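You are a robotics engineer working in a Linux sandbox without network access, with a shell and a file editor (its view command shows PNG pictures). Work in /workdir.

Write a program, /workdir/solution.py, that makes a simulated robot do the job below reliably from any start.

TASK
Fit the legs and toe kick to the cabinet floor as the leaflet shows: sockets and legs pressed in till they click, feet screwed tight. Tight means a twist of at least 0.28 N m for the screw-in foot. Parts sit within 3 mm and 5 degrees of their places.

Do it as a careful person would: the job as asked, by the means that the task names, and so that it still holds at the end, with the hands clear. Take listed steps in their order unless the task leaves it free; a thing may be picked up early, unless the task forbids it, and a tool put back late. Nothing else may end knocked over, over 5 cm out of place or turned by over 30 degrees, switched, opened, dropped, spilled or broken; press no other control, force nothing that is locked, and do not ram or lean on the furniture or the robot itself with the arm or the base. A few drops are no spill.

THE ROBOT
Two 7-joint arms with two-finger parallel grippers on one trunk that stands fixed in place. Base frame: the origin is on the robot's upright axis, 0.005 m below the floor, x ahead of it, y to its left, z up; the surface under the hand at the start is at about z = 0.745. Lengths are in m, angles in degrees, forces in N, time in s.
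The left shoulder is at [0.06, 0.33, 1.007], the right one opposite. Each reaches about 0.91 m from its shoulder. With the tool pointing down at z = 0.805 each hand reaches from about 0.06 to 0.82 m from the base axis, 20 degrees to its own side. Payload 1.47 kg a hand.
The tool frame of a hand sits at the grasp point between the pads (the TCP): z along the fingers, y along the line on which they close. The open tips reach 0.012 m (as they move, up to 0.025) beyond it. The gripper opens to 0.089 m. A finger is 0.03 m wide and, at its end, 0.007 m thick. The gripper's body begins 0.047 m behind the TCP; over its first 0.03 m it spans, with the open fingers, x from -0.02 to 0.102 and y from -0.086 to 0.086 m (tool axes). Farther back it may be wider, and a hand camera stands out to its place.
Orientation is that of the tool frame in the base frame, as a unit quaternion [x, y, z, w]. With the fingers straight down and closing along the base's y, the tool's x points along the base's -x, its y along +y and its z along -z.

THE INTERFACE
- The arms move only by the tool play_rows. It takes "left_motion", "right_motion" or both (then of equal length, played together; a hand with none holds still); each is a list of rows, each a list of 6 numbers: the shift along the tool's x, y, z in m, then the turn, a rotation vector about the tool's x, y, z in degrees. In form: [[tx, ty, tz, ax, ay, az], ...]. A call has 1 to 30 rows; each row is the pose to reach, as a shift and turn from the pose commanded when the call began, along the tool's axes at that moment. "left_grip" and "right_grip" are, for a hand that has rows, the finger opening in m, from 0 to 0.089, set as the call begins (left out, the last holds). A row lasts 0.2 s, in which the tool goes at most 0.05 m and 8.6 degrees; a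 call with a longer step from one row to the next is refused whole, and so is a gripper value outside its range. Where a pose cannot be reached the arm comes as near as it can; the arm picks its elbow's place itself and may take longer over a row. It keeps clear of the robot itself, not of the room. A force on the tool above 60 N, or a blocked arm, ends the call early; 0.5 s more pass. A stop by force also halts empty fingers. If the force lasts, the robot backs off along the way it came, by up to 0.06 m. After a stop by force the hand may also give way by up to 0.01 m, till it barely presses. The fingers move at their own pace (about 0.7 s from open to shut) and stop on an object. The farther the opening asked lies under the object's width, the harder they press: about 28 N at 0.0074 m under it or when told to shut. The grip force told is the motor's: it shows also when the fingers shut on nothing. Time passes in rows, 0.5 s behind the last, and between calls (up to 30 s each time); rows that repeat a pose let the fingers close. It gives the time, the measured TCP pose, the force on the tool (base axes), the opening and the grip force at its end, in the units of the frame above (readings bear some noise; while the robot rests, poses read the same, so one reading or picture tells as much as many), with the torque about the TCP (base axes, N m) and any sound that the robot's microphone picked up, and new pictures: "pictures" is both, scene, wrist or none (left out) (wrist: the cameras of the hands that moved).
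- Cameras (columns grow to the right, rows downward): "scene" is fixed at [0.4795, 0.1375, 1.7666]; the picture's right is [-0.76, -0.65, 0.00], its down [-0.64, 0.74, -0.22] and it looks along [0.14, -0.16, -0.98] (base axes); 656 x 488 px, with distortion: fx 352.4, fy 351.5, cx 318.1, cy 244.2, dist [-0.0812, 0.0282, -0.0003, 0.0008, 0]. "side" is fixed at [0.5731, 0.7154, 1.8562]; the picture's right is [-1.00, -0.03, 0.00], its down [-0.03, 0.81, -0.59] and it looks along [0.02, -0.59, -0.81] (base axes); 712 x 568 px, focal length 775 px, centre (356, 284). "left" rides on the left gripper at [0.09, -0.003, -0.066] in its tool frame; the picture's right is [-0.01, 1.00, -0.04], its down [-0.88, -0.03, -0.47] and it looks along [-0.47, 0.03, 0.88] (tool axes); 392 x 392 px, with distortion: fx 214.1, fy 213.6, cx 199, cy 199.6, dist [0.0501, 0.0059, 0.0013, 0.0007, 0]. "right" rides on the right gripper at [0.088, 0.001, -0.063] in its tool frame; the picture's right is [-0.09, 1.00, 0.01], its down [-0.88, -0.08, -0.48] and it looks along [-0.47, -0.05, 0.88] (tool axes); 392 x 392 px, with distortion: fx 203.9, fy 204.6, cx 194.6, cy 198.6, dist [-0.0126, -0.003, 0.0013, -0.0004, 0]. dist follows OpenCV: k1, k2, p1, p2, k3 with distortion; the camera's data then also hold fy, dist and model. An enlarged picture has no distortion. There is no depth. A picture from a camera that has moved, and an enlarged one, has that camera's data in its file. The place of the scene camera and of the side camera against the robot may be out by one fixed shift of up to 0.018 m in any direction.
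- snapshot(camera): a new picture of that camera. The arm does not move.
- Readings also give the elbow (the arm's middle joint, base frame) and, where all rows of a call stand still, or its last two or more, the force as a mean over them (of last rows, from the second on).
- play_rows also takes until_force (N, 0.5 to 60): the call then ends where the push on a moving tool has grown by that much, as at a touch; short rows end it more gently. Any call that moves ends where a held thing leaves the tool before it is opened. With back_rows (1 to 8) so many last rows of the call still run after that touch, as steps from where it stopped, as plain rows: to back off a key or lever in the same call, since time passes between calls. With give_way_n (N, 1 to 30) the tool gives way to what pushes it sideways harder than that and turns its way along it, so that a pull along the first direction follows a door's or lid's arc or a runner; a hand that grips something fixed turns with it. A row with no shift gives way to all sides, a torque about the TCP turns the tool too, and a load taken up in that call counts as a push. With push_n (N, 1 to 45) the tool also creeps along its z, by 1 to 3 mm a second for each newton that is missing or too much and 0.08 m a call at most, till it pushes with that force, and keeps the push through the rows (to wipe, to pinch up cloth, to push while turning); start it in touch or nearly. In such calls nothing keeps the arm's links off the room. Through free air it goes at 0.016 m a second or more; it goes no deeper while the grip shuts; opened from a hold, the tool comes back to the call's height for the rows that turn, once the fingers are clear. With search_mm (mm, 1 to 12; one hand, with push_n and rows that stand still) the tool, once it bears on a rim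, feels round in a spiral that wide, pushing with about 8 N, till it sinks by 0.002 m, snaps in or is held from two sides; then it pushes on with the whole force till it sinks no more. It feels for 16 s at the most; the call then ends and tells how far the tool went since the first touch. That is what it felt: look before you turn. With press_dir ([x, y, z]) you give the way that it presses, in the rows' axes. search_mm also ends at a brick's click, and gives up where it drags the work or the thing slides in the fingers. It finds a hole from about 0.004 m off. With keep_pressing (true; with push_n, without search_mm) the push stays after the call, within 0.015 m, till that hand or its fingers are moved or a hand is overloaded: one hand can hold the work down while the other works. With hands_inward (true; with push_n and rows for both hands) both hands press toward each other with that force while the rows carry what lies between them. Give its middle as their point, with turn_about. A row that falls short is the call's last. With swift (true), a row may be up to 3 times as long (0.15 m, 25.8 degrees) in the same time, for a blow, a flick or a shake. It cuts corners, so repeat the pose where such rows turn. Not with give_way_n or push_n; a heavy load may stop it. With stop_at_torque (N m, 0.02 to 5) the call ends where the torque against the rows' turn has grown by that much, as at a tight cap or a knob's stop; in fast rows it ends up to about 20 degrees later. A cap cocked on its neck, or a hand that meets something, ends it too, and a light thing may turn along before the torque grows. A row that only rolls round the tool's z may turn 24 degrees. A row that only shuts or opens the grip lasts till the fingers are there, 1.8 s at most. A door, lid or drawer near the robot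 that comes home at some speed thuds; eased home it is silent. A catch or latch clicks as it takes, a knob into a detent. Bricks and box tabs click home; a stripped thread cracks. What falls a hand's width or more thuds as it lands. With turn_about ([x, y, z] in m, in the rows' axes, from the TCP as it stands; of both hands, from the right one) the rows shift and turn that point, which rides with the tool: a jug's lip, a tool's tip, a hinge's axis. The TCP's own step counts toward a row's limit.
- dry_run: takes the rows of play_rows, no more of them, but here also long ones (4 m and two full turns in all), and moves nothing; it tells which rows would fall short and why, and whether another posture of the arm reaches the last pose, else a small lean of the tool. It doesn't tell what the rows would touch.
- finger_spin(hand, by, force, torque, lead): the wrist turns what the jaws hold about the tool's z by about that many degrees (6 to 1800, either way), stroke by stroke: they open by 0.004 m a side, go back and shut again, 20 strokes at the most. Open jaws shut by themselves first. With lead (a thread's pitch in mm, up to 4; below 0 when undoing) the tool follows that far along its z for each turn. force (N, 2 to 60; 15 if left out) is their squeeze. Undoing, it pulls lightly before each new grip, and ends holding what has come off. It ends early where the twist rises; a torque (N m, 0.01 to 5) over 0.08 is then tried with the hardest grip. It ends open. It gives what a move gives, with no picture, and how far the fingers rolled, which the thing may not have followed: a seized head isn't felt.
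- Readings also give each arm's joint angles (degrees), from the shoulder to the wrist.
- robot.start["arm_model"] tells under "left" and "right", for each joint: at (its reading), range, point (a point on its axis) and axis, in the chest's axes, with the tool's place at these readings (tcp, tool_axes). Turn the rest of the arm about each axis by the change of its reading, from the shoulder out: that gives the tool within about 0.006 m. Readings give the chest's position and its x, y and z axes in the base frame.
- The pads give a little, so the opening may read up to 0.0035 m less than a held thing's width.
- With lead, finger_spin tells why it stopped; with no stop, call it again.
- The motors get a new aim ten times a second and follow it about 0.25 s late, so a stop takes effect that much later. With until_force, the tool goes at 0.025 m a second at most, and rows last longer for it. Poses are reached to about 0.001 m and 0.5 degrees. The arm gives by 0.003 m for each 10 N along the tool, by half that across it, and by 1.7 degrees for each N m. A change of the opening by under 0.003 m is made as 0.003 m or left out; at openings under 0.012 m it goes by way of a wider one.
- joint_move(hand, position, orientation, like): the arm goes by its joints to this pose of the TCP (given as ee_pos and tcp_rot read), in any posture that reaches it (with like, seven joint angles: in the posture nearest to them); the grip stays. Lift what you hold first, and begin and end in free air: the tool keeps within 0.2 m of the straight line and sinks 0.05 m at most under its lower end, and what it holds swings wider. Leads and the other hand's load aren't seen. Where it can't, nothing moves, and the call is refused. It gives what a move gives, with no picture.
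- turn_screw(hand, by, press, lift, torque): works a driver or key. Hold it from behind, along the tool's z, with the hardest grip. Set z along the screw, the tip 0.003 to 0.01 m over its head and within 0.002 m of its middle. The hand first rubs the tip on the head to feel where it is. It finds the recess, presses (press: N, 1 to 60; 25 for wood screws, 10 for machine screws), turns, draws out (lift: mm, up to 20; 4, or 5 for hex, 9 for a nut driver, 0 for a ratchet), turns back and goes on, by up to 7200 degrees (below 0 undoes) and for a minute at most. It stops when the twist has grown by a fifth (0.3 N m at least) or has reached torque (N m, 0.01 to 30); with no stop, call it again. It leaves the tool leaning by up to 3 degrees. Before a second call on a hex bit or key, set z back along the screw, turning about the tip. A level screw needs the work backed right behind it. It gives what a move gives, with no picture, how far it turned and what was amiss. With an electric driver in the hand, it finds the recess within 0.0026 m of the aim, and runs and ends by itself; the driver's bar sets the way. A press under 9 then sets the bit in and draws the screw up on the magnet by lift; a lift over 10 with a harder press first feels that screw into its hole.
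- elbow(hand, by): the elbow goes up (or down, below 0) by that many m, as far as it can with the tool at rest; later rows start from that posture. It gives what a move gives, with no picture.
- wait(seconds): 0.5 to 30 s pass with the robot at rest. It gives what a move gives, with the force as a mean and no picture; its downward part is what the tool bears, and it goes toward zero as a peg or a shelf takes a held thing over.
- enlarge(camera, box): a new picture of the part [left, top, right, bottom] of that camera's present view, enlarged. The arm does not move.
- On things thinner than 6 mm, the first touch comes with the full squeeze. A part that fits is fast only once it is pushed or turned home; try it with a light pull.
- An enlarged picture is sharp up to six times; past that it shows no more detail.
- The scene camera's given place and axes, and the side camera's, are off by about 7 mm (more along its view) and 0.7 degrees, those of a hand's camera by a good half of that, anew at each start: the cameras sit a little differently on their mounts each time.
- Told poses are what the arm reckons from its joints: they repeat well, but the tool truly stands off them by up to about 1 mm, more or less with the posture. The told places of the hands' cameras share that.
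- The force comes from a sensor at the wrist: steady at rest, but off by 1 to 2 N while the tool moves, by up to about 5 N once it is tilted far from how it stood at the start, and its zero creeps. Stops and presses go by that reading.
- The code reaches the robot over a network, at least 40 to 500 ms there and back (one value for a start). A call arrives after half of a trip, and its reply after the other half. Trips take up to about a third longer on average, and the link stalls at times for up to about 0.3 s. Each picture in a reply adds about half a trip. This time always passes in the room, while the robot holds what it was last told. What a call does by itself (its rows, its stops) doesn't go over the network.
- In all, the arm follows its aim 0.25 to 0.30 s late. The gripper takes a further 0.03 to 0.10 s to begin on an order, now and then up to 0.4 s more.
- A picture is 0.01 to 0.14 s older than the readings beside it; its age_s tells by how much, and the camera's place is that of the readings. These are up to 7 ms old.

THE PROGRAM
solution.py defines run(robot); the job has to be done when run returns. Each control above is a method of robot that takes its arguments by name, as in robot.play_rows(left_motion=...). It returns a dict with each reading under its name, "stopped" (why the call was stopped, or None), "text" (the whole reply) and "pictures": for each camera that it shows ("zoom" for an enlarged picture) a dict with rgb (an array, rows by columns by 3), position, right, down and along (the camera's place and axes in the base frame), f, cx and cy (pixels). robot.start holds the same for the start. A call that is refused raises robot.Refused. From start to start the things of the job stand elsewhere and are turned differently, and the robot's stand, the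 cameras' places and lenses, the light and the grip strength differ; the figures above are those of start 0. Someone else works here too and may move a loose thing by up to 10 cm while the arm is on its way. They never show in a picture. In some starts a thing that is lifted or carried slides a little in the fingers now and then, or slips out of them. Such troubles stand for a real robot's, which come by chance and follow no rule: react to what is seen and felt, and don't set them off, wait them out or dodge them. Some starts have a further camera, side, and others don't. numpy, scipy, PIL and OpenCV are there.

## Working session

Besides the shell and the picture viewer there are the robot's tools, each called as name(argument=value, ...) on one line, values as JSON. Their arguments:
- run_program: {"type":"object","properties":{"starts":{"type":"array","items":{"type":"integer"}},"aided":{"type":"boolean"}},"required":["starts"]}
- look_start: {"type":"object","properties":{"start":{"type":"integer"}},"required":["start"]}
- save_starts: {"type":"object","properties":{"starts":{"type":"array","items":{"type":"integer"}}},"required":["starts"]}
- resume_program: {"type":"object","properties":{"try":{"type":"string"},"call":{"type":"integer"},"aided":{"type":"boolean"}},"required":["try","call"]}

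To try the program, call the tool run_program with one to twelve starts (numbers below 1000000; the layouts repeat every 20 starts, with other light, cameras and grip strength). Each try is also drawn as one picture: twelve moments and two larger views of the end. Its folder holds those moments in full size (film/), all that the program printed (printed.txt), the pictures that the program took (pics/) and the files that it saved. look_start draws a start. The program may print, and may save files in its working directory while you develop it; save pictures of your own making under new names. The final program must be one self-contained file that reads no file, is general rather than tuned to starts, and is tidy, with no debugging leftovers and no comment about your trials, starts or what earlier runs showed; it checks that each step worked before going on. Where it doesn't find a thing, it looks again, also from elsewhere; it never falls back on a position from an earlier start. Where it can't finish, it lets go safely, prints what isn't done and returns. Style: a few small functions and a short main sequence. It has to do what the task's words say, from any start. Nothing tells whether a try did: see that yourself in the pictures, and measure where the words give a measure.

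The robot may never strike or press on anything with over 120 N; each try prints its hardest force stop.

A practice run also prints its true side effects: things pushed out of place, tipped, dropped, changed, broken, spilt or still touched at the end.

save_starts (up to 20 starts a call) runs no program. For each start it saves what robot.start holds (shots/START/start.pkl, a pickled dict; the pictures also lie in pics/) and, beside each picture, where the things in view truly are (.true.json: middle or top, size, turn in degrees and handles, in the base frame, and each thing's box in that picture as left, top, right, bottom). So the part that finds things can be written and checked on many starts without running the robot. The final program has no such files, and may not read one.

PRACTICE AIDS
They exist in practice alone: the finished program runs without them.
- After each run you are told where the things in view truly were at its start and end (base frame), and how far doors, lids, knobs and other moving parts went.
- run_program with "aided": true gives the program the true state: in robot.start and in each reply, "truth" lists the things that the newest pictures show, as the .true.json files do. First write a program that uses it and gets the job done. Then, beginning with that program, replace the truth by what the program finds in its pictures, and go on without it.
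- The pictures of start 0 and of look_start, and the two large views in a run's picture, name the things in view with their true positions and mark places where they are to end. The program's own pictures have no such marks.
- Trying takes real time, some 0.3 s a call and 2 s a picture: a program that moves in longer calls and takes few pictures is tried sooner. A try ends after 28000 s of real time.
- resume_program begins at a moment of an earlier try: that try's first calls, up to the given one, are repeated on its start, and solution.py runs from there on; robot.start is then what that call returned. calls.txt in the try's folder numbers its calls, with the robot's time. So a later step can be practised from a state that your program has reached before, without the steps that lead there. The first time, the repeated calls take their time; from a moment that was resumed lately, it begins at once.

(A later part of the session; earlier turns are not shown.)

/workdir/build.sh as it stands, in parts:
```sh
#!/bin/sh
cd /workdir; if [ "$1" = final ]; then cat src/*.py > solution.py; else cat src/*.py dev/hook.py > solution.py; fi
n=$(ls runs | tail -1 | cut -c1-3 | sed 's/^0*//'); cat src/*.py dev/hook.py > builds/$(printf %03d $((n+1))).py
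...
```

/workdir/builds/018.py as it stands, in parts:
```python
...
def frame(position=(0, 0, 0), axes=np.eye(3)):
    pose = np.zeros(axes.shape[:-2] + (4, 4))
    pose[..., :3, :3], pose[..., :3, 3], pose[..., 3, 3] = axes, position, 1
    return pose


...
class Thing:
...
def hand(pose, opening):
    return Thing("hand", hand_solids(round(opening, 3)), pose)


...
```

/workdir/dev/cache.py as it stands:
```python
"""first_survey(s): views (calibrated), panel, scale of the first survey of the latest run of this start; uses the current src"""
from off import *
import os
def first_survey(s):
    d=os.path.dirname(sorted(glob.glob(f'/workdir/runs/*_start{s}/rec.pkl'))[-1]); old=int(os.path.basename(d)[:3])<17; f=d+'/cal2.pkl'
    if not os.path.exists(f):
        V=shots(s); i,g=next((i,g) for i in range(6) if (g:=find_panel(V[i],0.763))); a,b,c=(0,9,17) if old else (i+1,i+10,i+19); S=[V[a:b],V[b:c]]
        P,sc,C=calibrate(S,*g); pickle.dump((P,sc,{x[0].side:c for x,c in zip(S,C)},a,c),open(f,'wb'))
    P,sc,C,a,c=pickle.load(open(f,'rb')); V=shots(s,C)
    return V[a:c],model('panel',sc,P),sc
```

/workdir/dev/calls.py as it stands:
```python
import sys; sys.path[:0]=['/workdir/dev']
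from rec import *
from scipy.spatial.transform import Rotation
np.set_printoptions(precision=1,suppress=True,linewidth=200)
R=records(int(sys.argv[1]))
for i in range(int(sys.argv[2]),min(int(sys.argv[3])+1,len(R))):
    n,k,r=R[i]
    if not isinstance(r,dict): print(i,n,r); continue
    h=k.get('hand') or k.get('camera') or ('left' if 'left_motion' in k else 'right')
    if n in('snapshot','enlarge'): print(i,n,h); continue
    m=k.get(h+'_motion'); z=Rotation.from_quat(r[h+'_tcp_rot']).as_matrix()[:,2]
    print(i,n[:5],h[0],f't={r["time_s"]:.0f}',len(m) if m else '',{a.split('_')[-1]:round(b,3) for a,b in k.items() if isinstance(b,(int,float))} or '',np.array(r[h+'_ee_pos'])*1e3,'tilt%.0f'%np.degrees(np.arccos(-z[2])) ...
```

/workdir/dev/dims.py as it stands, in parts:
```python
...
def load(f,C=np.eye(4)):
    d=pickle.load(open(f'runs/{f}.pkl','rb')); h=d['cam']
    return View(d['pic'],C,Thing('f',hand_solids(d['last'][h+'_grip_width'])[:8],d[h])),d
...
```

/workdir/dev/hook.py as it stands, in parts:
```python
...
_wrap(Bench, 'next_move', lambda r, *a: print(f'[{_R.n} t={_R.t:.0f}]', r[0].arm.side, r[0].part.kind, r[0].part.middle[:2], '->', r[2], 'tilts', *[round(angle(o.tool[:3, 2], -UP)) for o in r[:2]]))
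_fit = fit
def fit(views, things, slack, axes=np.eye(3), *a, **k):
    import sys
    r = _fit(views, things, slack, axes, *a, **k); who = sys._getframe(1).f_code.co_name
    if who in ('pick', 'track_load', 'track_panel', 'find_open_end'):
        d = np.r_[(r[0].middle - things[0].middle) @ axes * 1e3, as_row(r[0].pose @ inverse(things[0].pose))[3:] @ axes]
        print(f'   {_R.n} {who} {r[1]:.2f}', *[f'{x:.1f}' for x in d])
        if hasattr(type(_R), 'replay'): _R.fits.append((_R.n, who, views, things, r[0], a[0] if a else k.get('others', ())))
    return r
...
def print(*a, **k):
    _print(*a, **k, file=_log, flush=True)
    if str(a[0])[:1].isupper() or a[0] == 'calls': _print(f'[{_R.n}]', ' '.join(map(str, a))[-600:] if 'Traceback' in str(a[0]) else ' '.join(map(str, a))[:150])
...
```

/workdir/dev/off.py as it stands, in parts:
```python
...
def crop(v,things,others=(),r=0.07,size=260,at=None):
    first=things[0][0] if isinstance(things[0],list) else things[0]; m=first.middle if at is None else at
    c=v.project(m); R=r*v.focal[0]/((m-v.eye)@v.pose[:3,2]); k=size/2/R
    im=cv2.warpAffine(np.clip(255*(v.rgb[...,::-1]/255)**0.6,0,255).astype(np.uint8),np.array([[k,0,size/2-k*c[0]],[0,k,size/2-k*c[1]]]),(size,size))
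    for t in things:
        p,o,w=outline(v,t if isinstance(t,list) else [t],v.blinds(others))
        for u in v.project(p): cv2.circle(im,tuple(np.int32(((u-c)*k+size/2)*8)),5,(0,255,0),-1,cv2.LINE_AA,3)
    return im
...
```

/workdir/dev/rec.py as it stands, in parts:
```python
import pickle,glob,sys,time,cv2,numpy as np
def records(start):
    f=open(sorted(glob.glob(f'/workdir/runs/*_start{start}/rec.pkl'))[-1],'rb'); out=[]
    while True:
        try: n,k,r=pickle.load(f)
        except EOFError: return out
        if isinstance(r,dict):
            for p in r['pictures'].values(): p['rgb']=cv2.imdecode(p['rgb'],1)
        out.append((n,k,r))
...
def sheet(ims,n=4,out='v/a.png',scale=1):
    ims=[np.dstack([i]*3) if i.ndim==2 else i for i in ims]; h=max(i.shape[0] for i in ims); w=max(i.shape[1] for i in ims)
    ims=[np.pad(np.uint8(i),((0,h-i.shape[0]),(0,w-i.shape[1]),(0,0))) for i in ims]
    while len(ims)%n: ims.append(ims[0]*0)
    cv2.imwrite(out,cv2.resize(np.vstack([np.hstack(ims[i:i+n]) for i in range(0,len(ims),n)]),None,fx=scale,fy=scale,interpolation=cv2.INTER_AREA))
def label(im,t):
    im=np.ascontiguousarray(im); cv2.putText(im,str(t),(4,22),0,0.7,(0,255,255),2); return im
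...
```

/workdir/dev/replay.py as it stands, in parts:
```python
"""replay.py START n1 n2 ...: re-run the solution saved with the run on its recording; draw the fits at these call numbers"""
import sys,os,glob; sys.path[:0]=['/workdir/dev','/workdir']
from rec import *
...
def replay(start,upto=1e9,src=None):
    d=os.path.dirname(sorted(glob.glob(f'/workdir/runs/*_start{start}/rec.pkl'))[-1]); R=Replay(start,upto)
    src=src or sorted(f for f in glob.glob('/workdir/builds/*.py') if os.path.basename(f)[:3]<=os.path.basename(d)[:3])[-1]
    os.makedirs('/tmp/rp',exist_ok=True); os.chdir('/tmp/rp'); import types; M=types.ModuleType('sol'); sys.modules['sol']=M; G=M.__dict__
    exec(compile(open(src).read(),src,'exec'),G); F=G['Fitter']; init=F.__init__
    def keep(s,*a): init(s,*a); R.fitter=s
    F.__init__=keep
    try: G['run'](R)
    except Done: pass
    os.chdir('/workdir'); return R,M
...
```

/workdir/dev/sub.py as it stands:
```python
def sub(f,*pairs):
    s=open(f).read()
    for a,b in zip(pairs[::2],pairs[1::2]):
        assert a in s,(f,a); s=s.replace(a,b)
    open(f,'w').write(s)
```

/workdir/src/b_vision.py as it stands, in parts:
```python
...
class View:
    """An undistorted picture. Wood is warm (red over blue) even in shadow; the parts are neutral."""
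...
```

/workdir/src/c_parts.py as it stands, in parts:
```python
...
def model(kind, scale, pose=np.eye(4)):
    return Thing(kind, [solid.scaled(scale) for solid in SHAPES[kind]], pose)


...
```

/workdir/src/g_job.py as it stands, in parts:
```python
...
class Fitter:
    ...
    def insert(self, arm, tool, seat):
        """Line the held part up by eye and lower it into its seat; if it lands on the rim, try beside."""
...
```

run_program(starts=[0,21,22,23,24,29], aided=true)

```text
start 0: the program ran to its end; ended at 1105 s after 534 calls; force stops 0; side effects: none; picture: runs/018_start0/film.png
truly, at the start (base frame, m): cabinet floor panel middle [0.521, -0.009, 0.754], turned 180.0 degrees; toe kick middle [0.723, -0.021, 0.81], turned -98.0 degrees; leg socket middle [0.565, 0.294, 0.775], turned 86.0 degrees; leg socket middle [0.557, 0.187, 0.775], turned 86.0 degrees; leg socket middle [0.473, 0.3, 0.775], turned 86.0 degrees; leg socket middle [0.465, 0.194, 0.775], turned 86.0 degrees; cabinet leg middle [0.581, -0.273, 0.789], turned -148.0 degrees; cabinet leg middle [0.572, -0.364, 0.789], turned 157.0 degrees; cabinet leg middle [0.7, -0.273, 0.785], turned -85.0 degrees; cabinet leg middle [0.787, -0.348, 0.762], turned -152.0 degrees; screw-in foot middle [0.421, -0.256, 0.77], turned -57.0 degrees; screw-in foot middle [0.411, -0.347, 0.77], turned 114.0 degrees; screw-in foot middle [0.51, -0.265, 0.77], turned 157.0 degrees; screw-in foot middle [0.509, -0.443, 0.764], turned 48.0 degrees; leg parts board middle [0.515, -0.312, 0.756], turned -96.0 degrees; leg socket parts board middle [0.515, 0.244, 0.756], turned -94.0 degrees
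truly, at the end (base frame, m): cabinet floor panel middle [0.52, -0.009, 0.754], turned 180.0 degrees; toe kick middle [0.52, -0.064, 0.806], turned 180.0 degrees; leg socket middle [0.61, 0.073, 0.771], turned 0.0 degrees; leg socket middle [0.43, 0.073, 0.771], turned 180.0 degrees; leg socket middle [0.61, -0.05, 0.771], turned -1.0 degrees; leg socket middle [0.43, -0.049, 0.771], turned 1.0 degrees; cabinet leg middle [0.61, -0.05, 0.807], turned -130.0 degrees; cabinet leg middle [0.61, 0.073, 0.807], turned -169.0 degrees; cabinet leg middle [0.43, 0.073, 0.807], turned -41.0 degrees; cabinet leg middle [0.43, -0.049, 0.807], turned -9.0 degrees; screw-in foot middle [0.61, -0.05, 0.85], turned 150.0 degrees; screw-in foot middle [0.61, 0.073, 0.85], turned -33.0 degrees; screw-in foot middle [0.43, 0.073, 0.85], turned 13.0 degrees; screw-in foot middle [0.43, -0.049, 0.85], turned -82.0 degrees; leg parts board middle [0.515, -0.312, 0.756], turned -96.0 degrees
[93] Looking again: stopped (left hand): the held thing left the tool; the commanded pose is now the measured one
[202] Looking again: stopped in row 4 (right hand): the held thing left the tool; the commanded pose is now the measured one
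[534] Not done: []
[534] calls 534 sim 1104.9 real 1060 cpu 105

start 21: the program ran to its end; ended at 1068 s after 521 calls; force stops 0; side effects: none; picture: runs/018_start21/film.png
truly, at the start (base frame, m): cabinet floor panel middle [0.361, 0.011, 0.755], turned -178.0 degrees; toe kick middle [0.563, 0.045, 0.812], turned -82.0 degrees; leg socket middle [0.422, 0.376, 0.777], turned 94.0 degrees; leg socket middle [0.461, 0.224, 0.777], turned -131.0 degrees; leg socket middle [0.33, 0.369, 0.777], turned 94.0 degrees; leg socket middle [0.265, 0.258, 0.77], turned 29.0 degrees; cabinet leg middle [0.46, -0.203, 0.79], turned -62.0 degrees; cabinet leg middle [0.366, -0.419, 0.764], turned 51.0 degrees; cabinet leg middle [0.519, -0.362, 0.764], turned -12.0 degrees; cabinet leg middle [0.583, -0.184, 0.764], turned 76.0 degrees; screw-in foot middle [0.298, -0.205, 0.772], turned -82.0 degrees; screw-in foot middle [0.299, -0.297, 0.772], turned 118.0 degrees; screw-in foot middle [0.388, -0.204, 0.772], turned -45.0 degrees; screw-in foot middle [0.39, -0.296, 0.772], turned 93.0 degrees; leg parts board middle [0.399, -0.25, 0.757], turned -89.0 degrees; leg socket parts board middle [0.381, 0.319, 0.757], turned -86.0 degrees
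truly, at the end (base frame, m): cabinet floor panel middle [0.358, 0.012, 0.755], turned -178.0 degrees; toe kick middle [0.36, -0.042, 0.808], turned -179.0 degrees; leg socket middle [0.269, -0.032, 0.773], turned 2.0 degrees; leg socket middle [0.449, -0.027, 0.773], turned -178.0 degrees; leg socket middle [0.446, 0.096, 0.773], turned 2.0 degrees; leg socket middle [0.266, 0.091, 0.773], turned 1.0 degrees; cabinet leg middle [0.446, 0.096, 0.809], turned -40.0 degrees; cabinet leg middle [0.269, -0.032, 0.809], turned 77.0 degrees; cabinet leg middle [0.266, 0.091, 0.809], turned -28.0 degrees; cabinet leg middle [0.449, -0.027, 0.809], turned 76.0 degrees; screw-in foot middle [0.269, -0.032, 0.852], turned -29.0 degrees; screw-in foot middle [0.449, -0.027, 0.852], turned -162.0 degrees; screw-in foot middle [0.446, 0.096, 0.852], turned 39.0 degrees; screw-in foot middle [0.266, 0.091, 0.852], turned -95.0 degrees; leg socket parts board middle [0.381, 0.319, 0.757], turned -86.0 degrees; yellow cloth middle [0.568, 0.613, 0.769], its own corners [[0.468, 0.554, 0.747], [0.567, 0.588, 0.747], [0.691, 0.699, 0.747], [0.552, 0.552, 0.747]], 25% lying open
[273] Looking again: the leg is not where it was
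[521] Not done: []
[521] calls 521 sim 1067.6 real 1116 cpu 81

start 22: the program ran to its end; ended at 716 s after 324 calls; force stops 0; side effects: none; picture: runs/018_start22/film.png
truly, at the start (base frame, m): cabinet floor panel middle [0.389, -0.017, 0.758], turned -103.0 degrees; toe kick middle [0.584, -0.042, 0.809], turned -92.0 degrees; leg socket middle [0.426, 0.318, 0.777], turned 94.0 degrees; leg socket middle [0.433, 0.22, 0.777], turned 94.0 degrees; leg socket middle [0.342, 0.312, 0.777], turned 94.0 degrees; leg socket middle [0.349, 0.214, 0.777], turned 94.0 degrees; cabinet leg middle [0.478, -0.486, 0.765], turned 153.0 degrees; cabinet leg middle [0.384, -0.477, 0.765], turned 104.0 degrees; cabinet leg middle [0.631, -0.304, 0.765], turned -36.0 degrees; cabinet leg middle [0.589, -0.408, 0.765], turned 87.0 degrees; screw-in foot middle [0.324, -0.279, 0.773], turned 126.0 degrees; screw-in foot middle [0.325, -0.364, 0.773], turned 139.0 degrees; screw-in foot middle [0.404, -0.214, 0.767], turned -118.0 degrees; screw-in foot middle [0.407, -0.363, 0.773], turned 2.0 degrees; leg parts board middle [0.416, -0.321, 0.76], turned -90.0 degrees; toe kick parts board middle [0.599, -0.042, 0.766], turned -92.0 degrees
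truly, at the end (base frame, m): cabinet floor panel middle [0.386, -0.017, 0.758], turned -103.0 degrees; toe kick middle [0.584, -0.042, 0.809], turned -92.0 degrees; leg socket middle [0.295, -0.081, 0.774], turned 77.0 degrees; leg socket middle [0.441, 0.055, 0.774], turned 77.0 degrees; leg socket middle [0.404, -0.106, 0.774], turned 77.0 degrees; leg socket middle [0.332, 0.08, 0.774], turned 78.0 degrees; cabinet leg middle [0.478, -0.486, 0.765], turned 153.0 degrees; cabinet leg middle [0.384, -0.477, 0.765], turned 104.0 degrees; cabinet leg middle [0.332, 0.08, 0.807], turned -52.0 degrees; cabinet leg middle [0.589, -0.408, 0.765], turned 87.0 degrees; screw-in foot middle [0.324, -0.279, 0.773], turned 126.0 degrees; screw-in foot middle [0.325, -0.364, 0.773], turned 139.0 degrees; screw-in foot middle [0.404, -0.214, 0.767], turned -118.0 degrees; screw-in foot middle [0.407, -0.363, 0.773], turned 2.0 degrees; leg parts board middle [0.416, -0.321, 0.76], turned -90.0 degrees; yellow cloth middle [0.591, 0.54, 0.772], its own corners [[0.491, 0.482, 0.75], [0.59, 0.515, 0.75], [0.715, 0.626, 0.75], [0.574, 0.479, 0.75]], 25% lying open
[223] Looking again: the leg did not click
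[271] Looking again: the leg did not click
[319] Looking again: the leg did not click
[324] Not done: [('leg', 0), ('leg', 1), ('leg', 2), ('leg', 3), ('toe kick', 0), ('foot', 0), ('foot', 1), ('foot', 2), ('foot', 3)]
[324] calls 324 sim 716.2 real 647 cpu 79

start 23: the program ran to its end; ended at 574 s after 294 calls; force stops 0; side effects: none; picture: runs/018_start23/film.png
truly, at the start (base frame, m): cabinet floor panel middle [0.441, 0.01, 0.739], turned -92.0 degrees; toe kick middle [0.653, -0.017, 0.795], turned 81.0 degrees; leg socket middle [0.508, 0.345, 0.76], turned 104.0 degrees; leg socket middle [0.534, 0.244, 0.76], turned 104.0 degrees; leg socket middle [0.421, 0.323, 0.76], turned 104.0 degrees; leg socket middle [0.371, 0.212, 0.748], turned 90.0 degrees; cabinet leg middle [0.535, -0.252, 0.773], turned 130.0 degrees; cabinet leg middle [0.46, -0.445, 0.747], turned 168.0 degrees; cabinet leg middle [0.691, -0.394, 0.747], turned 84.0 degrees; cabinet leg middle [0.599, -0.34, 0.773], turned 164.0 degrees; screw-in foot middle [0.376, -0.258, 0.755], turned -47.0 degrees; screw-in foot middle [0.38, -0.349, 0.755], turned -61.0 degrees; screw-in foot middle [0.464, -0.255, 0.755], turned -61.0 degrees; screw-in foot middle [0.532, -0.413, 0.749], turned -11.0 degrees; leg parts board middle [0.476, -0.299, 0.741], turned -88.0 degrees; toe kick parts board middle [0.658, -0.011, 0.748], turned -99.0 degrees
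truly, at the end (base frame, m): cabinet floor panel middle [0.437, 0.01, 0.739], turned -92.0 degrees; toe kick middle [0.653, -0.017, 0.795], turned 81.0 degrees; leg socket middle [0.48, 0.097, 0.757], turned 88.0 degrees; leg socket middle [0.353, -0.075, 0.757], turned 88.0 degrees; leg socket middle [0.473, -0.079, 0.757], turned 88.0 degrees; leg socket middle [0.36, 0.102, 0.757], turned 88.0 degrees; cabinet leg middle [0.535, -0.252, 0.773], turned 130.0 degrees; cabinet leg middle [0.36, 0.102, 0.792], turned -43.0 degrees; cabinet leg middle [0.691, -0.394, 0.747], turned 84.0 degrees; cabinet leg middle [0.599, -0.34, 0.773], turned 164.0 degrees; screw-in foot middle [0.376, -0.258, 0.755], turned -47.0 degrees; screw-in foot middle [0.38, -0.349, 0.755], turned -61.0 degrees; screw-in foot middle [0.464, -0.255, 0.755], turned -61.0 degrees; screw-in foot middle [0.532, -0.413, 0.749], turned -11.0 degrees; leg parts board middle [0.476, -0.299, 0.741], turned -88.0 degrees
[197] Looking again: the leg did not click
[243] Looking again: the leg did not click
[289] Looking again: the leg did not click
[294] Not done: [('leg', 0), ('leg', 1), ('leg', 2), ('leg', 3), ('toe kick', 0), ('foot', 0), ('foot', 1), ('foot', 2), ('foot', 3)]
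[294] calls 294 sim 573.7 real 549 cpu 79

start 24: the program ran to its end; ended at 1212 s after 554 calls; force stops 0; side effects: none; picture: runs/018_start24/film.png
truly, at the start (base frame, m): cabinet floor panel middle [0.414, -0.026, 0.74], turned -89.0 degrees; toe kick middle [0.634, 0.011, 0.794], turned 87.0 degrees; leg socket middle [0.446, 0.328, 0.761], turned 94.0 degrees; leg socket middle [0.453, 0.228, 0.761], turned 94.0 degrees; leg socket middle [0.359, 0.322, 0.761], turned 94.0 degrees; leg socket middle [0.366, 0.222, 0.761], turned 94.0 degrees; cabinet leg middle [0.486, -0.196, 0.748], turned 15.0 degrees; cabinet leg middle [0.511, -0.352, 0.773], turned 0.0 degrees; cabinet leg middle [0.622, -0.43, 0.748], turned -28.0 degrees; cabinet leg middle [0.667, -0.306, 0.748], turned -158.0 degrees; screw-in foot middle [0.357, -0.266, 0.756], turned -13.0 degrees; screw-in foot middle [0.358, -0.353, 0.756], turned -156.0 degrees; screw-in foot middle [0.442, -0.265, 0.756], turned -73.0 degrees; screw-in foot middle [0.487, -0.465, 0.75], turned -165.0 degrees; leg parts board middle [0.452, -0.309, 0.742], turned -89.0 degrees; leg socket parts board middle [0.406, 0.275, 0.742], turned -86.0 degrees
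truly, at the end (base frame, m): cabinet floor panel middle [0.412, -0.032, 0.74], turned -93.0 degrees; toe kick middle [0.464, -0.035, 0.79], turned -93.0 degrees; leg socket middle [0.331, -0.113, 0.757], turned 87.0 degrees; leg socket middle [0.447, -0.119, 0.757], turned 88.0 degrees; leg socket middle [0.455, 0.051, 0.757], turned 87.0 degrees; leg socket middle [0.339, 0.057, 0.757], turned 87.0 degrees; cabinet leg middle [0.331, -0.113, 0.791], turned 30.0 degrees; cabinet leg middle [0.455, 0.051, 0.791], turned 51.0 degrees; cabinet leg middle [0.447, -0.119, 0.791], turned 47.0 degrees; cabinet leg middle [0.339, 0.057, 0.791], turned 70.0 degrees; screw-in foot middle [0.455, 0.051, 0.832], turned -70.0 degrees; screw-in foot middle [0.331, -0.113, 0.832], turned 131.0 degrees; screw-in foot middle [0.339, 0.057, 0.832], turned -103.0 degrees; screw-in foot middle [0.447, -0.119, 0.832], turned 175.0 degrees; leg parts board middle [0.452, -0.309, 0.742], turned -90.0 degrees; leg socket parts board middle [0.406, 0.275, 0.742], turned -86.0 degrees
[262] Looking again: the fingers do not get down to the leg
[554] Not done: []
[554] calls 554 sim 1212.3 real 1232 cpu 96

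start 29: the program ran to its end; ended at 497 s after 266 calls; force stops 0; side effects: none; picture: runs/018_start29/film.png
truly, at the start (base frame, m): cabinet floor panel middle [0.491, -0.044, 0.743], turned -103.0 degrees; toe kick middle [0.685, -0.109, 0.797], turned -96.0 degrees; leg socket middle [0.6, 0.257, 0.764], turned 71.0 degrees; leg socket middle [0.568, 0.16, 0.764], turned 71.0 degrees; leg socket middle [0.516, 0.285, 0.764], turned 71.0 degrees; leg socket middle [0.409, 0.178, 0.752], turned 71.0 degrees; cabinet leg middle [0.551, -0.318, 0.777], turned 90.0 degrees; cabinet leg middle [0.541, -0.407, 0.777], turned -58.0 degrees; cabinet leg middle [0.606, -0.525, 0.751], turned -68.0 degrees; cabinet leg middle [0.707, -0.362, 0.751], turned -38.0 degrees; screw-in foot middle [0.396, -0.3, 0.759], turned 65.0 degrees; screw-in foot middle [0.386, -0.389, 0.759], turned 150.0 degrees; screw-in foot middle [0.477, -0.228, 0.753], turned 7.0 degrees; screw-in foot middle [0.454, -0.487, 0.753], turned 133.0 degrees; leg parts board middle [0.487, -0.356, 0.745], turned -97.0 degrees; leg socket parts board middle [0.542, 0.223, 0.745], turned -109.0 degrees
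truly, at the end (base frame, m): cabinet floor panel middle [0.488, -0.042, 0.743], turned -103.0 degrees; toe kick middle [0.685, -0.109, 0.797], turned -96.0 degrees; leg socket middle [0.546, 0.033, 0.76], turned -104.0 degrees; leg socket middle [0.431, 0.06, 0.76], turned 77.0 degrees; leg socket middle [0.392, -0.109, 0.76], turned -103.0 degrees; leg socket middle [0.508, -0.136, 0.76], turned 77.0 degrees; cabinet leg middle [0.551, -0.318, 0.777], turned 90.0 degrees; cabinet leg middle [0.541, -0.407, 0.777], turned -58.0 degrees; cabinet leg middle [0.393, -0.109, 0.795], turned 17.0 degrees; cabinet leg middle [0.707, -0.362, 0.751], turned -38.0 degrees; screw-in foot middle [0.396, -0.3, 0.759], turned 65.0 degrees; screw-in foot middle [0.386, -0.389, 0.759], turned 150.0 degrees; screw-in foot middle [0.477, -0.228, 0.753], turned 7.0 degrees; screw-in foot middle [0.454, -0.487, 0.753], turned 133.0 degrees; leg parts board middle [0.487, -0.356, 0.745], turned -97.0 degrees
[183] Looking again: the leg did not click
[222] Looking again: the leg did not click
[261] Looking again: the leg did not click
[266] Not done: [('leg', 0), ('leg', 1), ('leg', 2), ('leg', 3), ('toe kick', 0), ('foot', 0), ('foot', 1), ('foot', 2), ('foot', 3)]
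[266] calls 266 sim 497.4 real 493 cpu 76
```

```bash
cd /workdir; python3 dev/calls.py 23 186 197; python3 dev/calls.py 29 180 183; for s in 22 23 29; do grep -h bore runs/018_start$s/log.txt | head -4; done; rm -f v/a.png; python3 - <<'E'
import sys; sys.path[:0]=['dev']
from rec import *
ims=[]
for s,a in((22,223),(23,197),(29,183)):
    R=records(s); n=max(i for i in range(a) if R[i][0]=='snapshot')
    p=list(R[n][2]['pictures'].values())[0]['rgb'][...,::-1]; ims.append(label(np.uint8(np.clip(280*(p/255)**0.6,0,255)),(s,n)))
sheet(ims,3)
E
```

```text
186 play_ l t=344 14 {'force': 11} [370.4  93.7 821.9] tilt38 F [ 0.8  0.5 -0.4] w33.5  
187 play_ l t=345 1 {'grip': 0.047} [369.7  94.5 821.9] tilt38 F [0.1 0.5 0.3] w46.8  
188 play_ l t=347 5  [369.5  93.7 866.2] tilt38 F [ 0.1  0.7 -0.1] w46.8  
189 play_ l t=348 1 {'grip': 0.0} [369.6  93.7 866.1] tilt38 F [ 0.1  0.6 -0.1] w0.0  
190 play_ l t=349 2  [368.7  94.2 889.7] tilt38 F [0.3 0.3 0.1] w0.0  
191 joint l t=351   [358.4  99.5 895.2] tilt0 F [0.2 0.2 0.3] w0.0  
192 snapshot left
193 play_ l t=352 3  [359.5 100.6 861.1] tilt0 F [ 0.1 -0.1  0.3] w0.0  
194 play_ l t=354 4 {'force': 4} [359.4 100.2 854.9] tilt0 F [0.2 0.4 0.2] w0.0  
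195 play_ l t=358 23 {'force': 44} [358.6  99.7 855.2] tilt1 F [-0.1  1.   2.7] w0.0  and): the force on the tool changed by as muc
196 play_ l t=363 26 {'force': 53} [358.4 100.8 855.3] tilt1 F [-0.9  1.2  3.7] w0.0  and): the force on the tool changed by as muc
197 play_ l t=365 4  [359.3 100.5 895. ] tilt1 F [ 0.1  0.2 -0.2] w0.0  
180 play_ r t=307 3 {'force': 4} [ 391.7 -109.1  859.4] tilt0 F [-0.1  0.   0.4] w0.0  
181 play_ r t=311 23 {'force': 44} [ 391.  -109.8  857.3] tilt0 F [0.4 0.4 0.6] w0.0  hand): the force on the tool changed by as mu
182 play_ r t=316 26 {'force': 53} [ 392.5 -109.3  857.7] tilt1 F [0.2 0.5 1.4] w0.0  hand): the force on the tool changed by as mu
183 play_ r t=317 4  [ 391.7 -109.7  896.8] tilt1 F [-0.1  0.3  0.1] w0.0  
   bore [-0.21 -0.09 -0.04 -0.03 -0.01  0.    0.03  0.01 -0.01  0.12]
   bore [ 1.18  0.49  0.04 -0.01 -0.01 -0.01 -0.03 -0.02  0.43  1.13]
   bore [0.74 0.05 0.02 0.02 0.01 0.   0.03 0.01 0.01 0.51]
   bore [ 1.17  0.76  0.13  0.   -0.02  0.02  0.    0.03  0.3   0.88]
   bore [ 0.68 -0.02 -0.   -0.01  0.02  0.    0.03  0.08  0.07  0.29]
   bore [ 0.47 -0.01  0.02  0.02 -0.    0.    0.    0.   -0.01  0.49]
   bore [ 0.46 -0.    0.01 -0.03 -0.03  0.02  0.01 -0.02  0.    0.5 ]
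   bore [ 0.27  0.13  0.04  0.05  0.02 -0.05 -0.24 -0.43 -0.21  0.15]
   bore [ 0.12 -0.04 -0.03 -0.02 -0.01 -0.01 -0.02 -0.03 -0.05  0.26]
   bore [ 0.21  0.12  0.07  0.11  0.06 -0.06 -0.22 -0.4  -0.21  0.12]
   bore [ 0.3   0.21  0.07  0.09  0.05 -0.07 -0.22 -0.37 -0.09  0.16]
```

View /workdir/v/a.png

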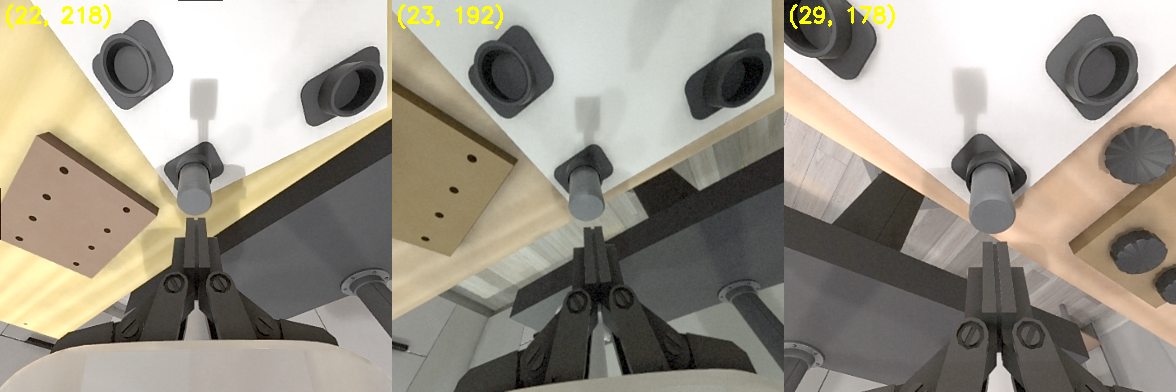

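```bash
cd /workdir && cat > dev/dump.py <<'E'
"""dump.py STARTS: replay the latest runs and cache the fits (poses only) in the run folder"""
import sys; sys.path[:0]=['/workdir/dev']
from replay import *
for s in map(int,sys.argv[1:]):
    R,M=replay(s); d=os.path.dirname(sorted(glob.glob(f'/workdir/runs/*_start{s}/rec.pkl'))[-1]); P=lambda t:(t.kind,t.pose)
    with open(d+'/fits.pkl','wb') as f:
        for n,who,views,things,got,oth in R.fits: pickle.dump(dict(n=n,who=who,things=[P(t) for t in things],got=P(got),others=[P(t) for t in oth],scale=R.fitter.bench.scale,corr={a.side:a.correction for a in R.fitter.arms}),f)
E
python3 - <<'E'
import sys; sys.path.insert(0,'dev')
from sub import sub
sub('dev/hook.py',"        if hasattr(type(_R), 'replay'):","""        P = lambda t: (t.kind, t.pose); _pk.dump(dict(n=_R.n, who=who, things=[P(t) for t in things], got=P(r[0]), others=[P(t) for t in (a[0] if a else k.get('others', ()))], scale=_F[0].bench.scale, corr={x.side: x.correction for x in _F[0].arms}, fitted=[P(t) for t in [_F[0].bench.panel] + _F[0].bench.fitted]), _fits); _fits.flush()
        if hasattr(type(_R), 'replay'):""","_fit = fit\n","_fit = fit; _fits = open('fits.pkl', 'wb'); _F = []\n_wrap(Fitter, '__init__', lambda r, s, *a: _F.append(s))\n")
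open('dev/off.py','a').write('''
def fits(s,who,run='*'):
    """the logged fits of a run, rebuilt with the current src: dicts with view, things, got, others, truth, tool"""
    d=sorted(glob.glob(f'/workdir/runs/{run}_start{s}/fits.pkl'))[-1]; f=open(d,'rb'); R=records(s,d.split('/')[-2][:3])
    while True:
        try: x=pickle.load(f)
        except EOFError: return
        if x['who'] not in who or R[x['n']][0]!='snapshot': continue
        n=x['n']; h=R[n][1]['camera']; last=next(r for _,_,r in R[n::-1] if h+'_tcp_rot' in r); T=frame(last[h+'_ee_pos'],Rotation.from_quat(last[h+'_tcp_rot']).as_matrix()); m=lambda p:model(p[0],x['scale'],p[1])
        yield dict(x,s=s,tool=T,truth=R[n][2].get('truth'),view=View(R[n][2]['pictures'][h],x['corr'][h],Thing('f',hand(T,last[h+'_grip_width']).solids[:10],T)),got=m(x['got']),**{k:[m(p) for p in x.get(k,[])] for k in('things','others','fitted')})
''')
sub('dev/rec.py',"def records(start):","def records(start,run='*'):","runs/*_start{start}/rec","runs/{run}_start{start}/rec")
E
export OMP_NUM_THREADS=1 OPENBLAS_NUM_THREADS=1; (python3 dev/dump.py 0 22 23 & python3 dev/dump.py 21 24 29; wait) | grep -v Looking; rm -f v/a.png; python3 - <<'E'
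import sys; sys.path[:0]=['dev']
from off import *
ims=[]
for s in(0,21,22,23,24,29):
    for x in list(fits(s,['find_open_end']))[:4]:
        ims.append(label(crop(x['view'],[x['got']],r=0.055,size=200),(s,x['n'])))
sheet(ims,7)
E
```

```text
[521] Not done: []
[521] calls 521 sim 1067.6 real 81 cpu 80
[554] Not done: []
[554] calls 554 sim 1212.3 real 96 cpu 176
[266] Not done: [('leg', 0), ('leg', 1), ('leg', 2), ('leg', 3), ('toe kick', 0), ('foot', 0), ('foot', 1), ('foot', 2), ('foot', 3)]
[266] calls 266 sim 497.4 real 79 cpu 254
[534] Not done: []
[534] calls 534 sim 1104.9 real 110 cpu 109
[324] Not done: [('leg', 0), ('leg', 1), ('leg', 2), ('leg', 3), ('toe kick', 0), ('foot', 0), ('foot', 1), ('foot', 2), ('foot', 3)]
[324] calls 324 sim 716.2 real 79 cpu 188
[294] Not done: [('leg', 0), ('leg', 1), ('leg', 2), ('leg', 3), ('toe kick', 0), ('foot', 0), ('foot', 1), ('foot', 2), ('foot', 3)]
[294] calls 294 sim 573.7 real 87 cpu 274
```

View /workdir/v/a.png

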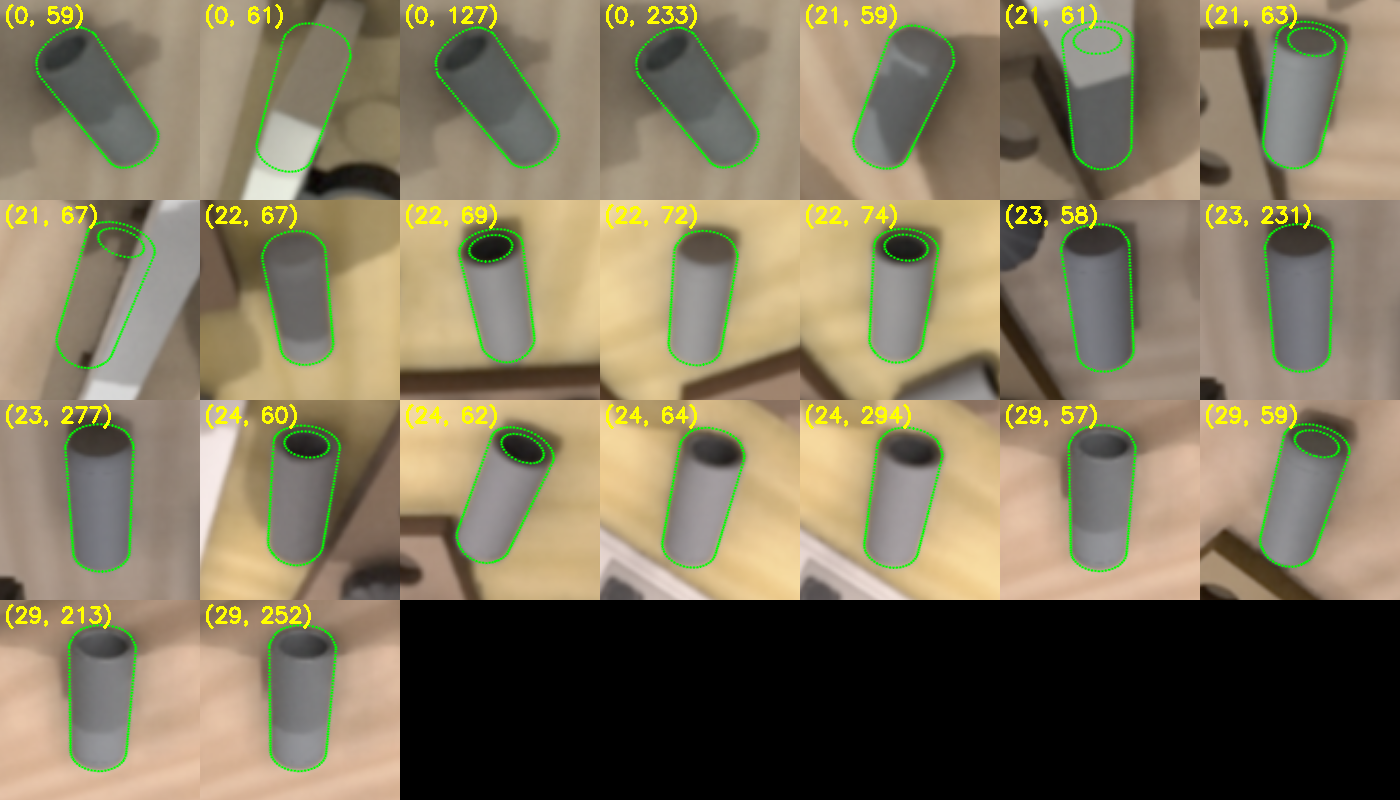

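```bash
cd /workdir
cat > dev/brief.py <<'E'
import sys,glob,re
for f in sorted(glob.glob(f'/workdir/runs/{int(sys.argv[1]):03d}_*/log.txt')):
    s=f.split('start')[1].split('/')[0]
    if sys.argv[2:] and s not in sys.argv[2:]: continue
    out=[f'== {s}:']; T=[]
    for l in open(f):
        w=l.replace('[',' ').replace(']',' ').replace('toe kick','kick').split()
        if not w: continue
        if w[0]=='tighten': T.append(w); continue
        if T: out.append(f'T{len(T)}:{T[-1][1]}'); T=[]
        if '->' in w and 'tilts' in w: out.append(f"|{w[0]}{w[2][0].upper()}{w[3][0]}{w[7] if w[7]!='None' else '~'}"+(f"({w[-2]},{w[-1]})" if w[-2:]!=['0','0'] else ''))
        elif w[0]=='gauge': out.append('g'+w[1])
        elif w[0]=='gap': out.append('%.0f'%float(w[5]))
        elif w[0]=='down' and float(w[2])>2: out.append('d%.0f'%float(w[2]))
        elif len(w)>2 and w[1] in('pick','track_load','track_panel') and float(w[2])<0.5: out.append(f'{w[1][-5:]}{w[0]}={w[2]}')
        elif w[0]=='Looking': out.append('!!'+' '.join(w[2:9]))
        elif w[0][0].isupper(): out.append(l.strip()[:40])
    print(*out)
E
python3 dev/brief.py 18; grep -A14 -m1 stroke runs/018_start24/log.txt | cut -c1-70; grep -B7 "do not get" runs/018_start24/log.txt
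```

```text
== 0: |61Rs1 g-0.7 1 |82Ls3 !!stopped (left hand): the held thing left |127Rs3 g-0.7 1 |147Ls2 g-0.1 1 |169Ls0 g-0.1 1 |192Rl~(15,15) !!stopped in row 4 (right hand): the |233Rl~(21,15) |246Rl1(52,38) g1.9 1 |273Rl3 g-1.0 1 |298Rl0 g-1.0 1 |323Rl2 g-0.6 1 |350Rk0(30,30) g-1.0 0 |366Rf1 g-1.0 _load380=0.36 10 T4:1.3 |404Rf3 g-0.8 _load418=0.44 10 T4:0.8 |445Rf0 g-0.1 11 T4:1.15 |486Rf2 g-1.5 _load502=0.42 10 T4:1.0 Not done: []
== 21: |69Ls0 g-1.5 1 |92Ls1 g-0.8 1 |115Rs3(12,0) g-1.0 1 |139Rs2(15,15) g-0.5 1 |166Rl1(54,38) g-0.1 1 |195Ll3(52,38) d16 d16 d16 d4 d4 g2.9 _load221=0.46 1 |234Rl0(52,38) d17 d4 d4 g0.8 1 |270Rl2 pick273=0.00 !!the leg is not where it was |302Ll2 g-0.3 2 |328Lk0 g-0.3 1 |345Lf1 g-0.7 _load359=0.36 12 T4:0.79 |387Lf2 g-0.2 _load399=0.42 12 T4:0.55 |427Lf0 g-0.2 12 T4:0.67 |468Lf3(15,15) g-0.1 12 T5:0.43 Not done: []
== 22: |83Rs2 g-0.4 1 |103Rs0 g-1.3 1 |123Rs1 g-1.5 8 2 |152Ls3 g-1.0 1 |177Rl~ |193Ll2(52,38) g-0.1 -0 !!the leg did not click !!the leg did not click !!the leg did not click Not done: [('leg', 0), ('leg', 1), ('leg
== 23: |58Rs2 d5 g-2.3 2 |82Ls3 g-0.7 1 |104Ls0 g-0.4 1 |124Ls1 g-0.4 2 |146Rl~(15,0) |162Ll2(52,38) g-0.7 _load178=0.45 22 0 !!the leg did not click !!the leg did not click !!the leg did not click Not done: [('leg', 0), ('leg', 1), ('leg
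== 24: |64Rs2 g0.0 1 |86Rs1 g-0.7 1 |108Ls3 g-0.5 1 |131Rs0(15,15) g-0.9 1 |159Rl~(15,0) d11 |174Rl3(52,38) g0.2 1 |203Rl~(15,15) |218Rl1(52,38) g0.2 1 |246Rl2(45,45) d9 d8 d10 d8 d9 !!the fingers do not get down to |294Rl2(45,45) d6 g0.9 1 |325Rl0 g-1.0 1 |349Rk0 g0.0 -0 |366Rf1 g-1.8 13 T4:0.41 |408Rf2 g-1.2 _load423=0.46 13 T5:0.79 |452Lf0 g-0.9 12 T6:0.97 |501Lf3(15,15) g-1.0 12 T5:0.97 Not done: []
== 29: |59Rs2 g-0.6 1 |82Ls3 g-0.6 1 |106Ls0 g-0.1 1 |126Rs1(25,0) g-0.4 2 |151Rl3(47,45) g-0.3 1 !!the leg did not click !!the leg did not click !!the leg did not click Not done: [('leg', 0), ('leg', 1), ('leg
   stroke 155 [ 0.6 -0.2  0.1] 0.05 0.0519
   stroke 155 [ 0.4 -0.3 -0.2] 0.06 0.0519
   stroke 155 [ 1.6 -0.2  0.6] 0.07 0.0519
   stroke 30 [ 0.4 -0.2  0. ] -0.19 0.0516
   tighten 0.26 [-5.  -4.4 20.1] 21.0
   tighten 0.34 [-5.2 -4.7 19.9] 21.0
   tighten 0.39 [-5.1 -4.5 20. ] 20.9
   tighten 0.41 [-4.4 -4.1 17.9] 20.9
[408 t=863] right foot [ 0.4426 -0.2658] -> 2 tilts 0 0
   413 pick 0.71 -0.4 0.5 0.1 0.0 0.0 -0.1
   down 0 -0.2 [ 0.0639 -0.0449 -0.02  ]
   gauge -1.2 [0.5 0.  0.3]
   423 track_load 0.46 -0.4 0.1 0.0 -0.0 0.0 0.2
   423 track_panel 0.68 1.8 0.1 0.0 0.0 0.0 0.3
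   gap foot 2 [-0.2  0.5 12.6]
[246 t=507] right leg [ 0.6639 -0.3065] -> 2 tilts 45 45
   252 pick 0.72 3.0 1.5 -0.1 0.0 0.0 -0.8
   down 0 9.4 [-0.0276 -0.1077  0.029 ]
   down 0.004 8.2 [-0.059  -0.0745  0.0258]
   down -0.004 10.0 [-0.0587 -0.1283  0.0262]
   down 0.007 7.8 [ 0.0023 -0.1094  0.0306]
   down -0.007 9.4 [ 0.0187 -0.2486  0.0187]
Looking again: the fingers do not get down to the leg
```

```bash
cd /workdir && for s in 0 21 24; do awk '/stroke/{printf "s%s(%s) ",$2,$(NF-1)} /tighten/{printf "%s ",$2} /foot \[/{print ""}' runs/018_start$s/log.txt; echo; done; awk '/track_panel/ && ($9>0.9||$9<-0.9||$4>3||$4<-3||$5>3||$5<-3){print FILENAME,$0}' runs/018*/log.txt; grep -h survey runs/018_start{0,21}/log.txt | sed 's/f0([^)]*) //g' | cut -c1-260; python3 dev/calls.py 0 91 93;  python3 dev/calls.py 0 200 202
```

```text
s155(0.0) s155(0.01) s90(-0.16) 0.16 0.19 0.19 1.3 
s150(-0.01) s155(-0.01) s91(-0.16) 0.2 0.24 0.24 0.8 
s145(-0.01) s154(-0.01) s95(-0.21) 0.2 0.23 0.23 1.15 
s147(-0.06) s155(-0.01) s93(-0.15) 0.16 0.18 0.19 1.0 

s156(0.02) s155(0.0) s155(0.01) s-84(-0.14) 0.2 0.22 0.22 0.79 
s154(0.0) s155(0.01) s155(0.02) s-86(-0.15) 0.19 0.21 0.22 0.55 
s151(0.04) s154(0.04) s156(0.02) s-80(-0.14) 0.22 0.26 0.26 0.67 
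s142(0.03) s153(0.02) s156(0.04) s-67(-0.16) 0.2 0.22 0.24 0.3 0.43 

s155(0.05) s155(0.06) s155(0.07) s30(-0.19) 0.26 0.34 0.39 0.41 
s154(0.05) s154(0.05) s155(0.01) s32(-0.18) 0.23 0.29 0.33 0.35 0.79 
s154(0.05) s154(0.02) s156(0.06) s43(-0.13) 0.18 0.25 0.3 0.35 0.36 0.97 
s150(0.02) s154(0.02) s155(0.04) s35(-0.15) 0.24 0.29 0.33 0.35 0.97 
runs/018_start24/log.txt    122 track_panel 0.91 -2.7 -3.6 0.0 0.0 0.0 -1.0
runs/018_start24/log.txt    515 track_panel 0.80 1.3 -0.7 0.0 0.0 0.0 -1.0
[61] survey s=1.0237 [ 0.5211 -0.009   0.7539] l0(572,-364,3) l0(581,-272,3) l0(700,-272,-1) l90(743,-108,-3) l90(787,-346,-0) s0(465,195,11) s0(473,300,12) s0(557,188,11) s0(565,294,12) t0(750,-24,22)
[127] survey s=1.0237 [ 0.5205 -0.0094  0.7539] l0(572,-364,3) l0(581,-272,3) l0(700,-272,-1) l90(787,-346,-0) s0(444,74,18) s0(473,300,12) s0(565,294,12) t0(750,-24,22)
[233] survey s=1.0237 [ 0.5196 -0.0093  0.7539] l0(572,-364,3) l0(581,-272,3) l0(700,-273,-1) l90(777,-343,-1) t0(750,-24,22)
[69] survey s=1.0240 [0.3603 0.0109 0.7553] f4(388,-203,1) l0(460,-202,3) l90(366,-418,-0) l90(516,-363,-0) l90(581,-188,-2) l90(592,166,-5) l90(607,46,4) s0(330,368,12) s0(422,375,12) s0(461,224,11) s12(263,258,-1) t0(590,49,22)
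[302] survey s=1.0240 [0.3585 0.011  0.7553] l0(446,-187,3) l90(609,28,4) t0(590,49,22)
91 play_ l t=186 1 {'grip': 0.0} [557.8 187.8 797.8] tilt0 F [-0.1 -0.4  0.1] w46.1  
92 play_ l t=188 3  [557.5 188.3 827.9] tilt0 F [ 0.2 -0.1 -0.2] w46.1  
93 joint l t=191   [432.6  66.6 824.6] tiltnan F [-0.4  0.1  0.1] w0.0  held thing left the tool; the commanded pose 
200 play_ r t=413 11 {'force': 6} [ 775.9 -325.5  776. ] tilt15 F [-0.5 -1.  -0.9] w48.1  
201 play_ r t=414 1 {'grip': 0.0} [ 775.8 -325.4  776.1] tilt15 F [-0.4 -1.1 -0.7] w34.5  
202 play_ r t=416 4  [ 776.1 -324.5  806.2] tilt15 F [-0.3 -1.  -0.3] w0.0  and): the held thing left the tool; the comma/workdir/dev/calls.py:12: RuntimeWarning: invalid value encountered in arccos
  print(i,n[:5],h[0],f't={r["time_s"]:.0f}',len(m) if m else '',{a.split('_')[-1]:round(b,3) for a,b in k.items() if isinstance(b,(int,float))} or '',np.array(r[h+'_ee_pos'])*1e3,'tilt%.0f'%np.degrees(np.arccos(-z[2])),'F',np.array(r[h+'_ft_force']),'w%.1f'%(r[h+'_grip_width']*1e3),r.get('heard') or '',(r['stopped'] or '')[25:70], *([np.round(r[h+'_joint angles']).astype(int)] if len(sys.argv)>4 else []))
```

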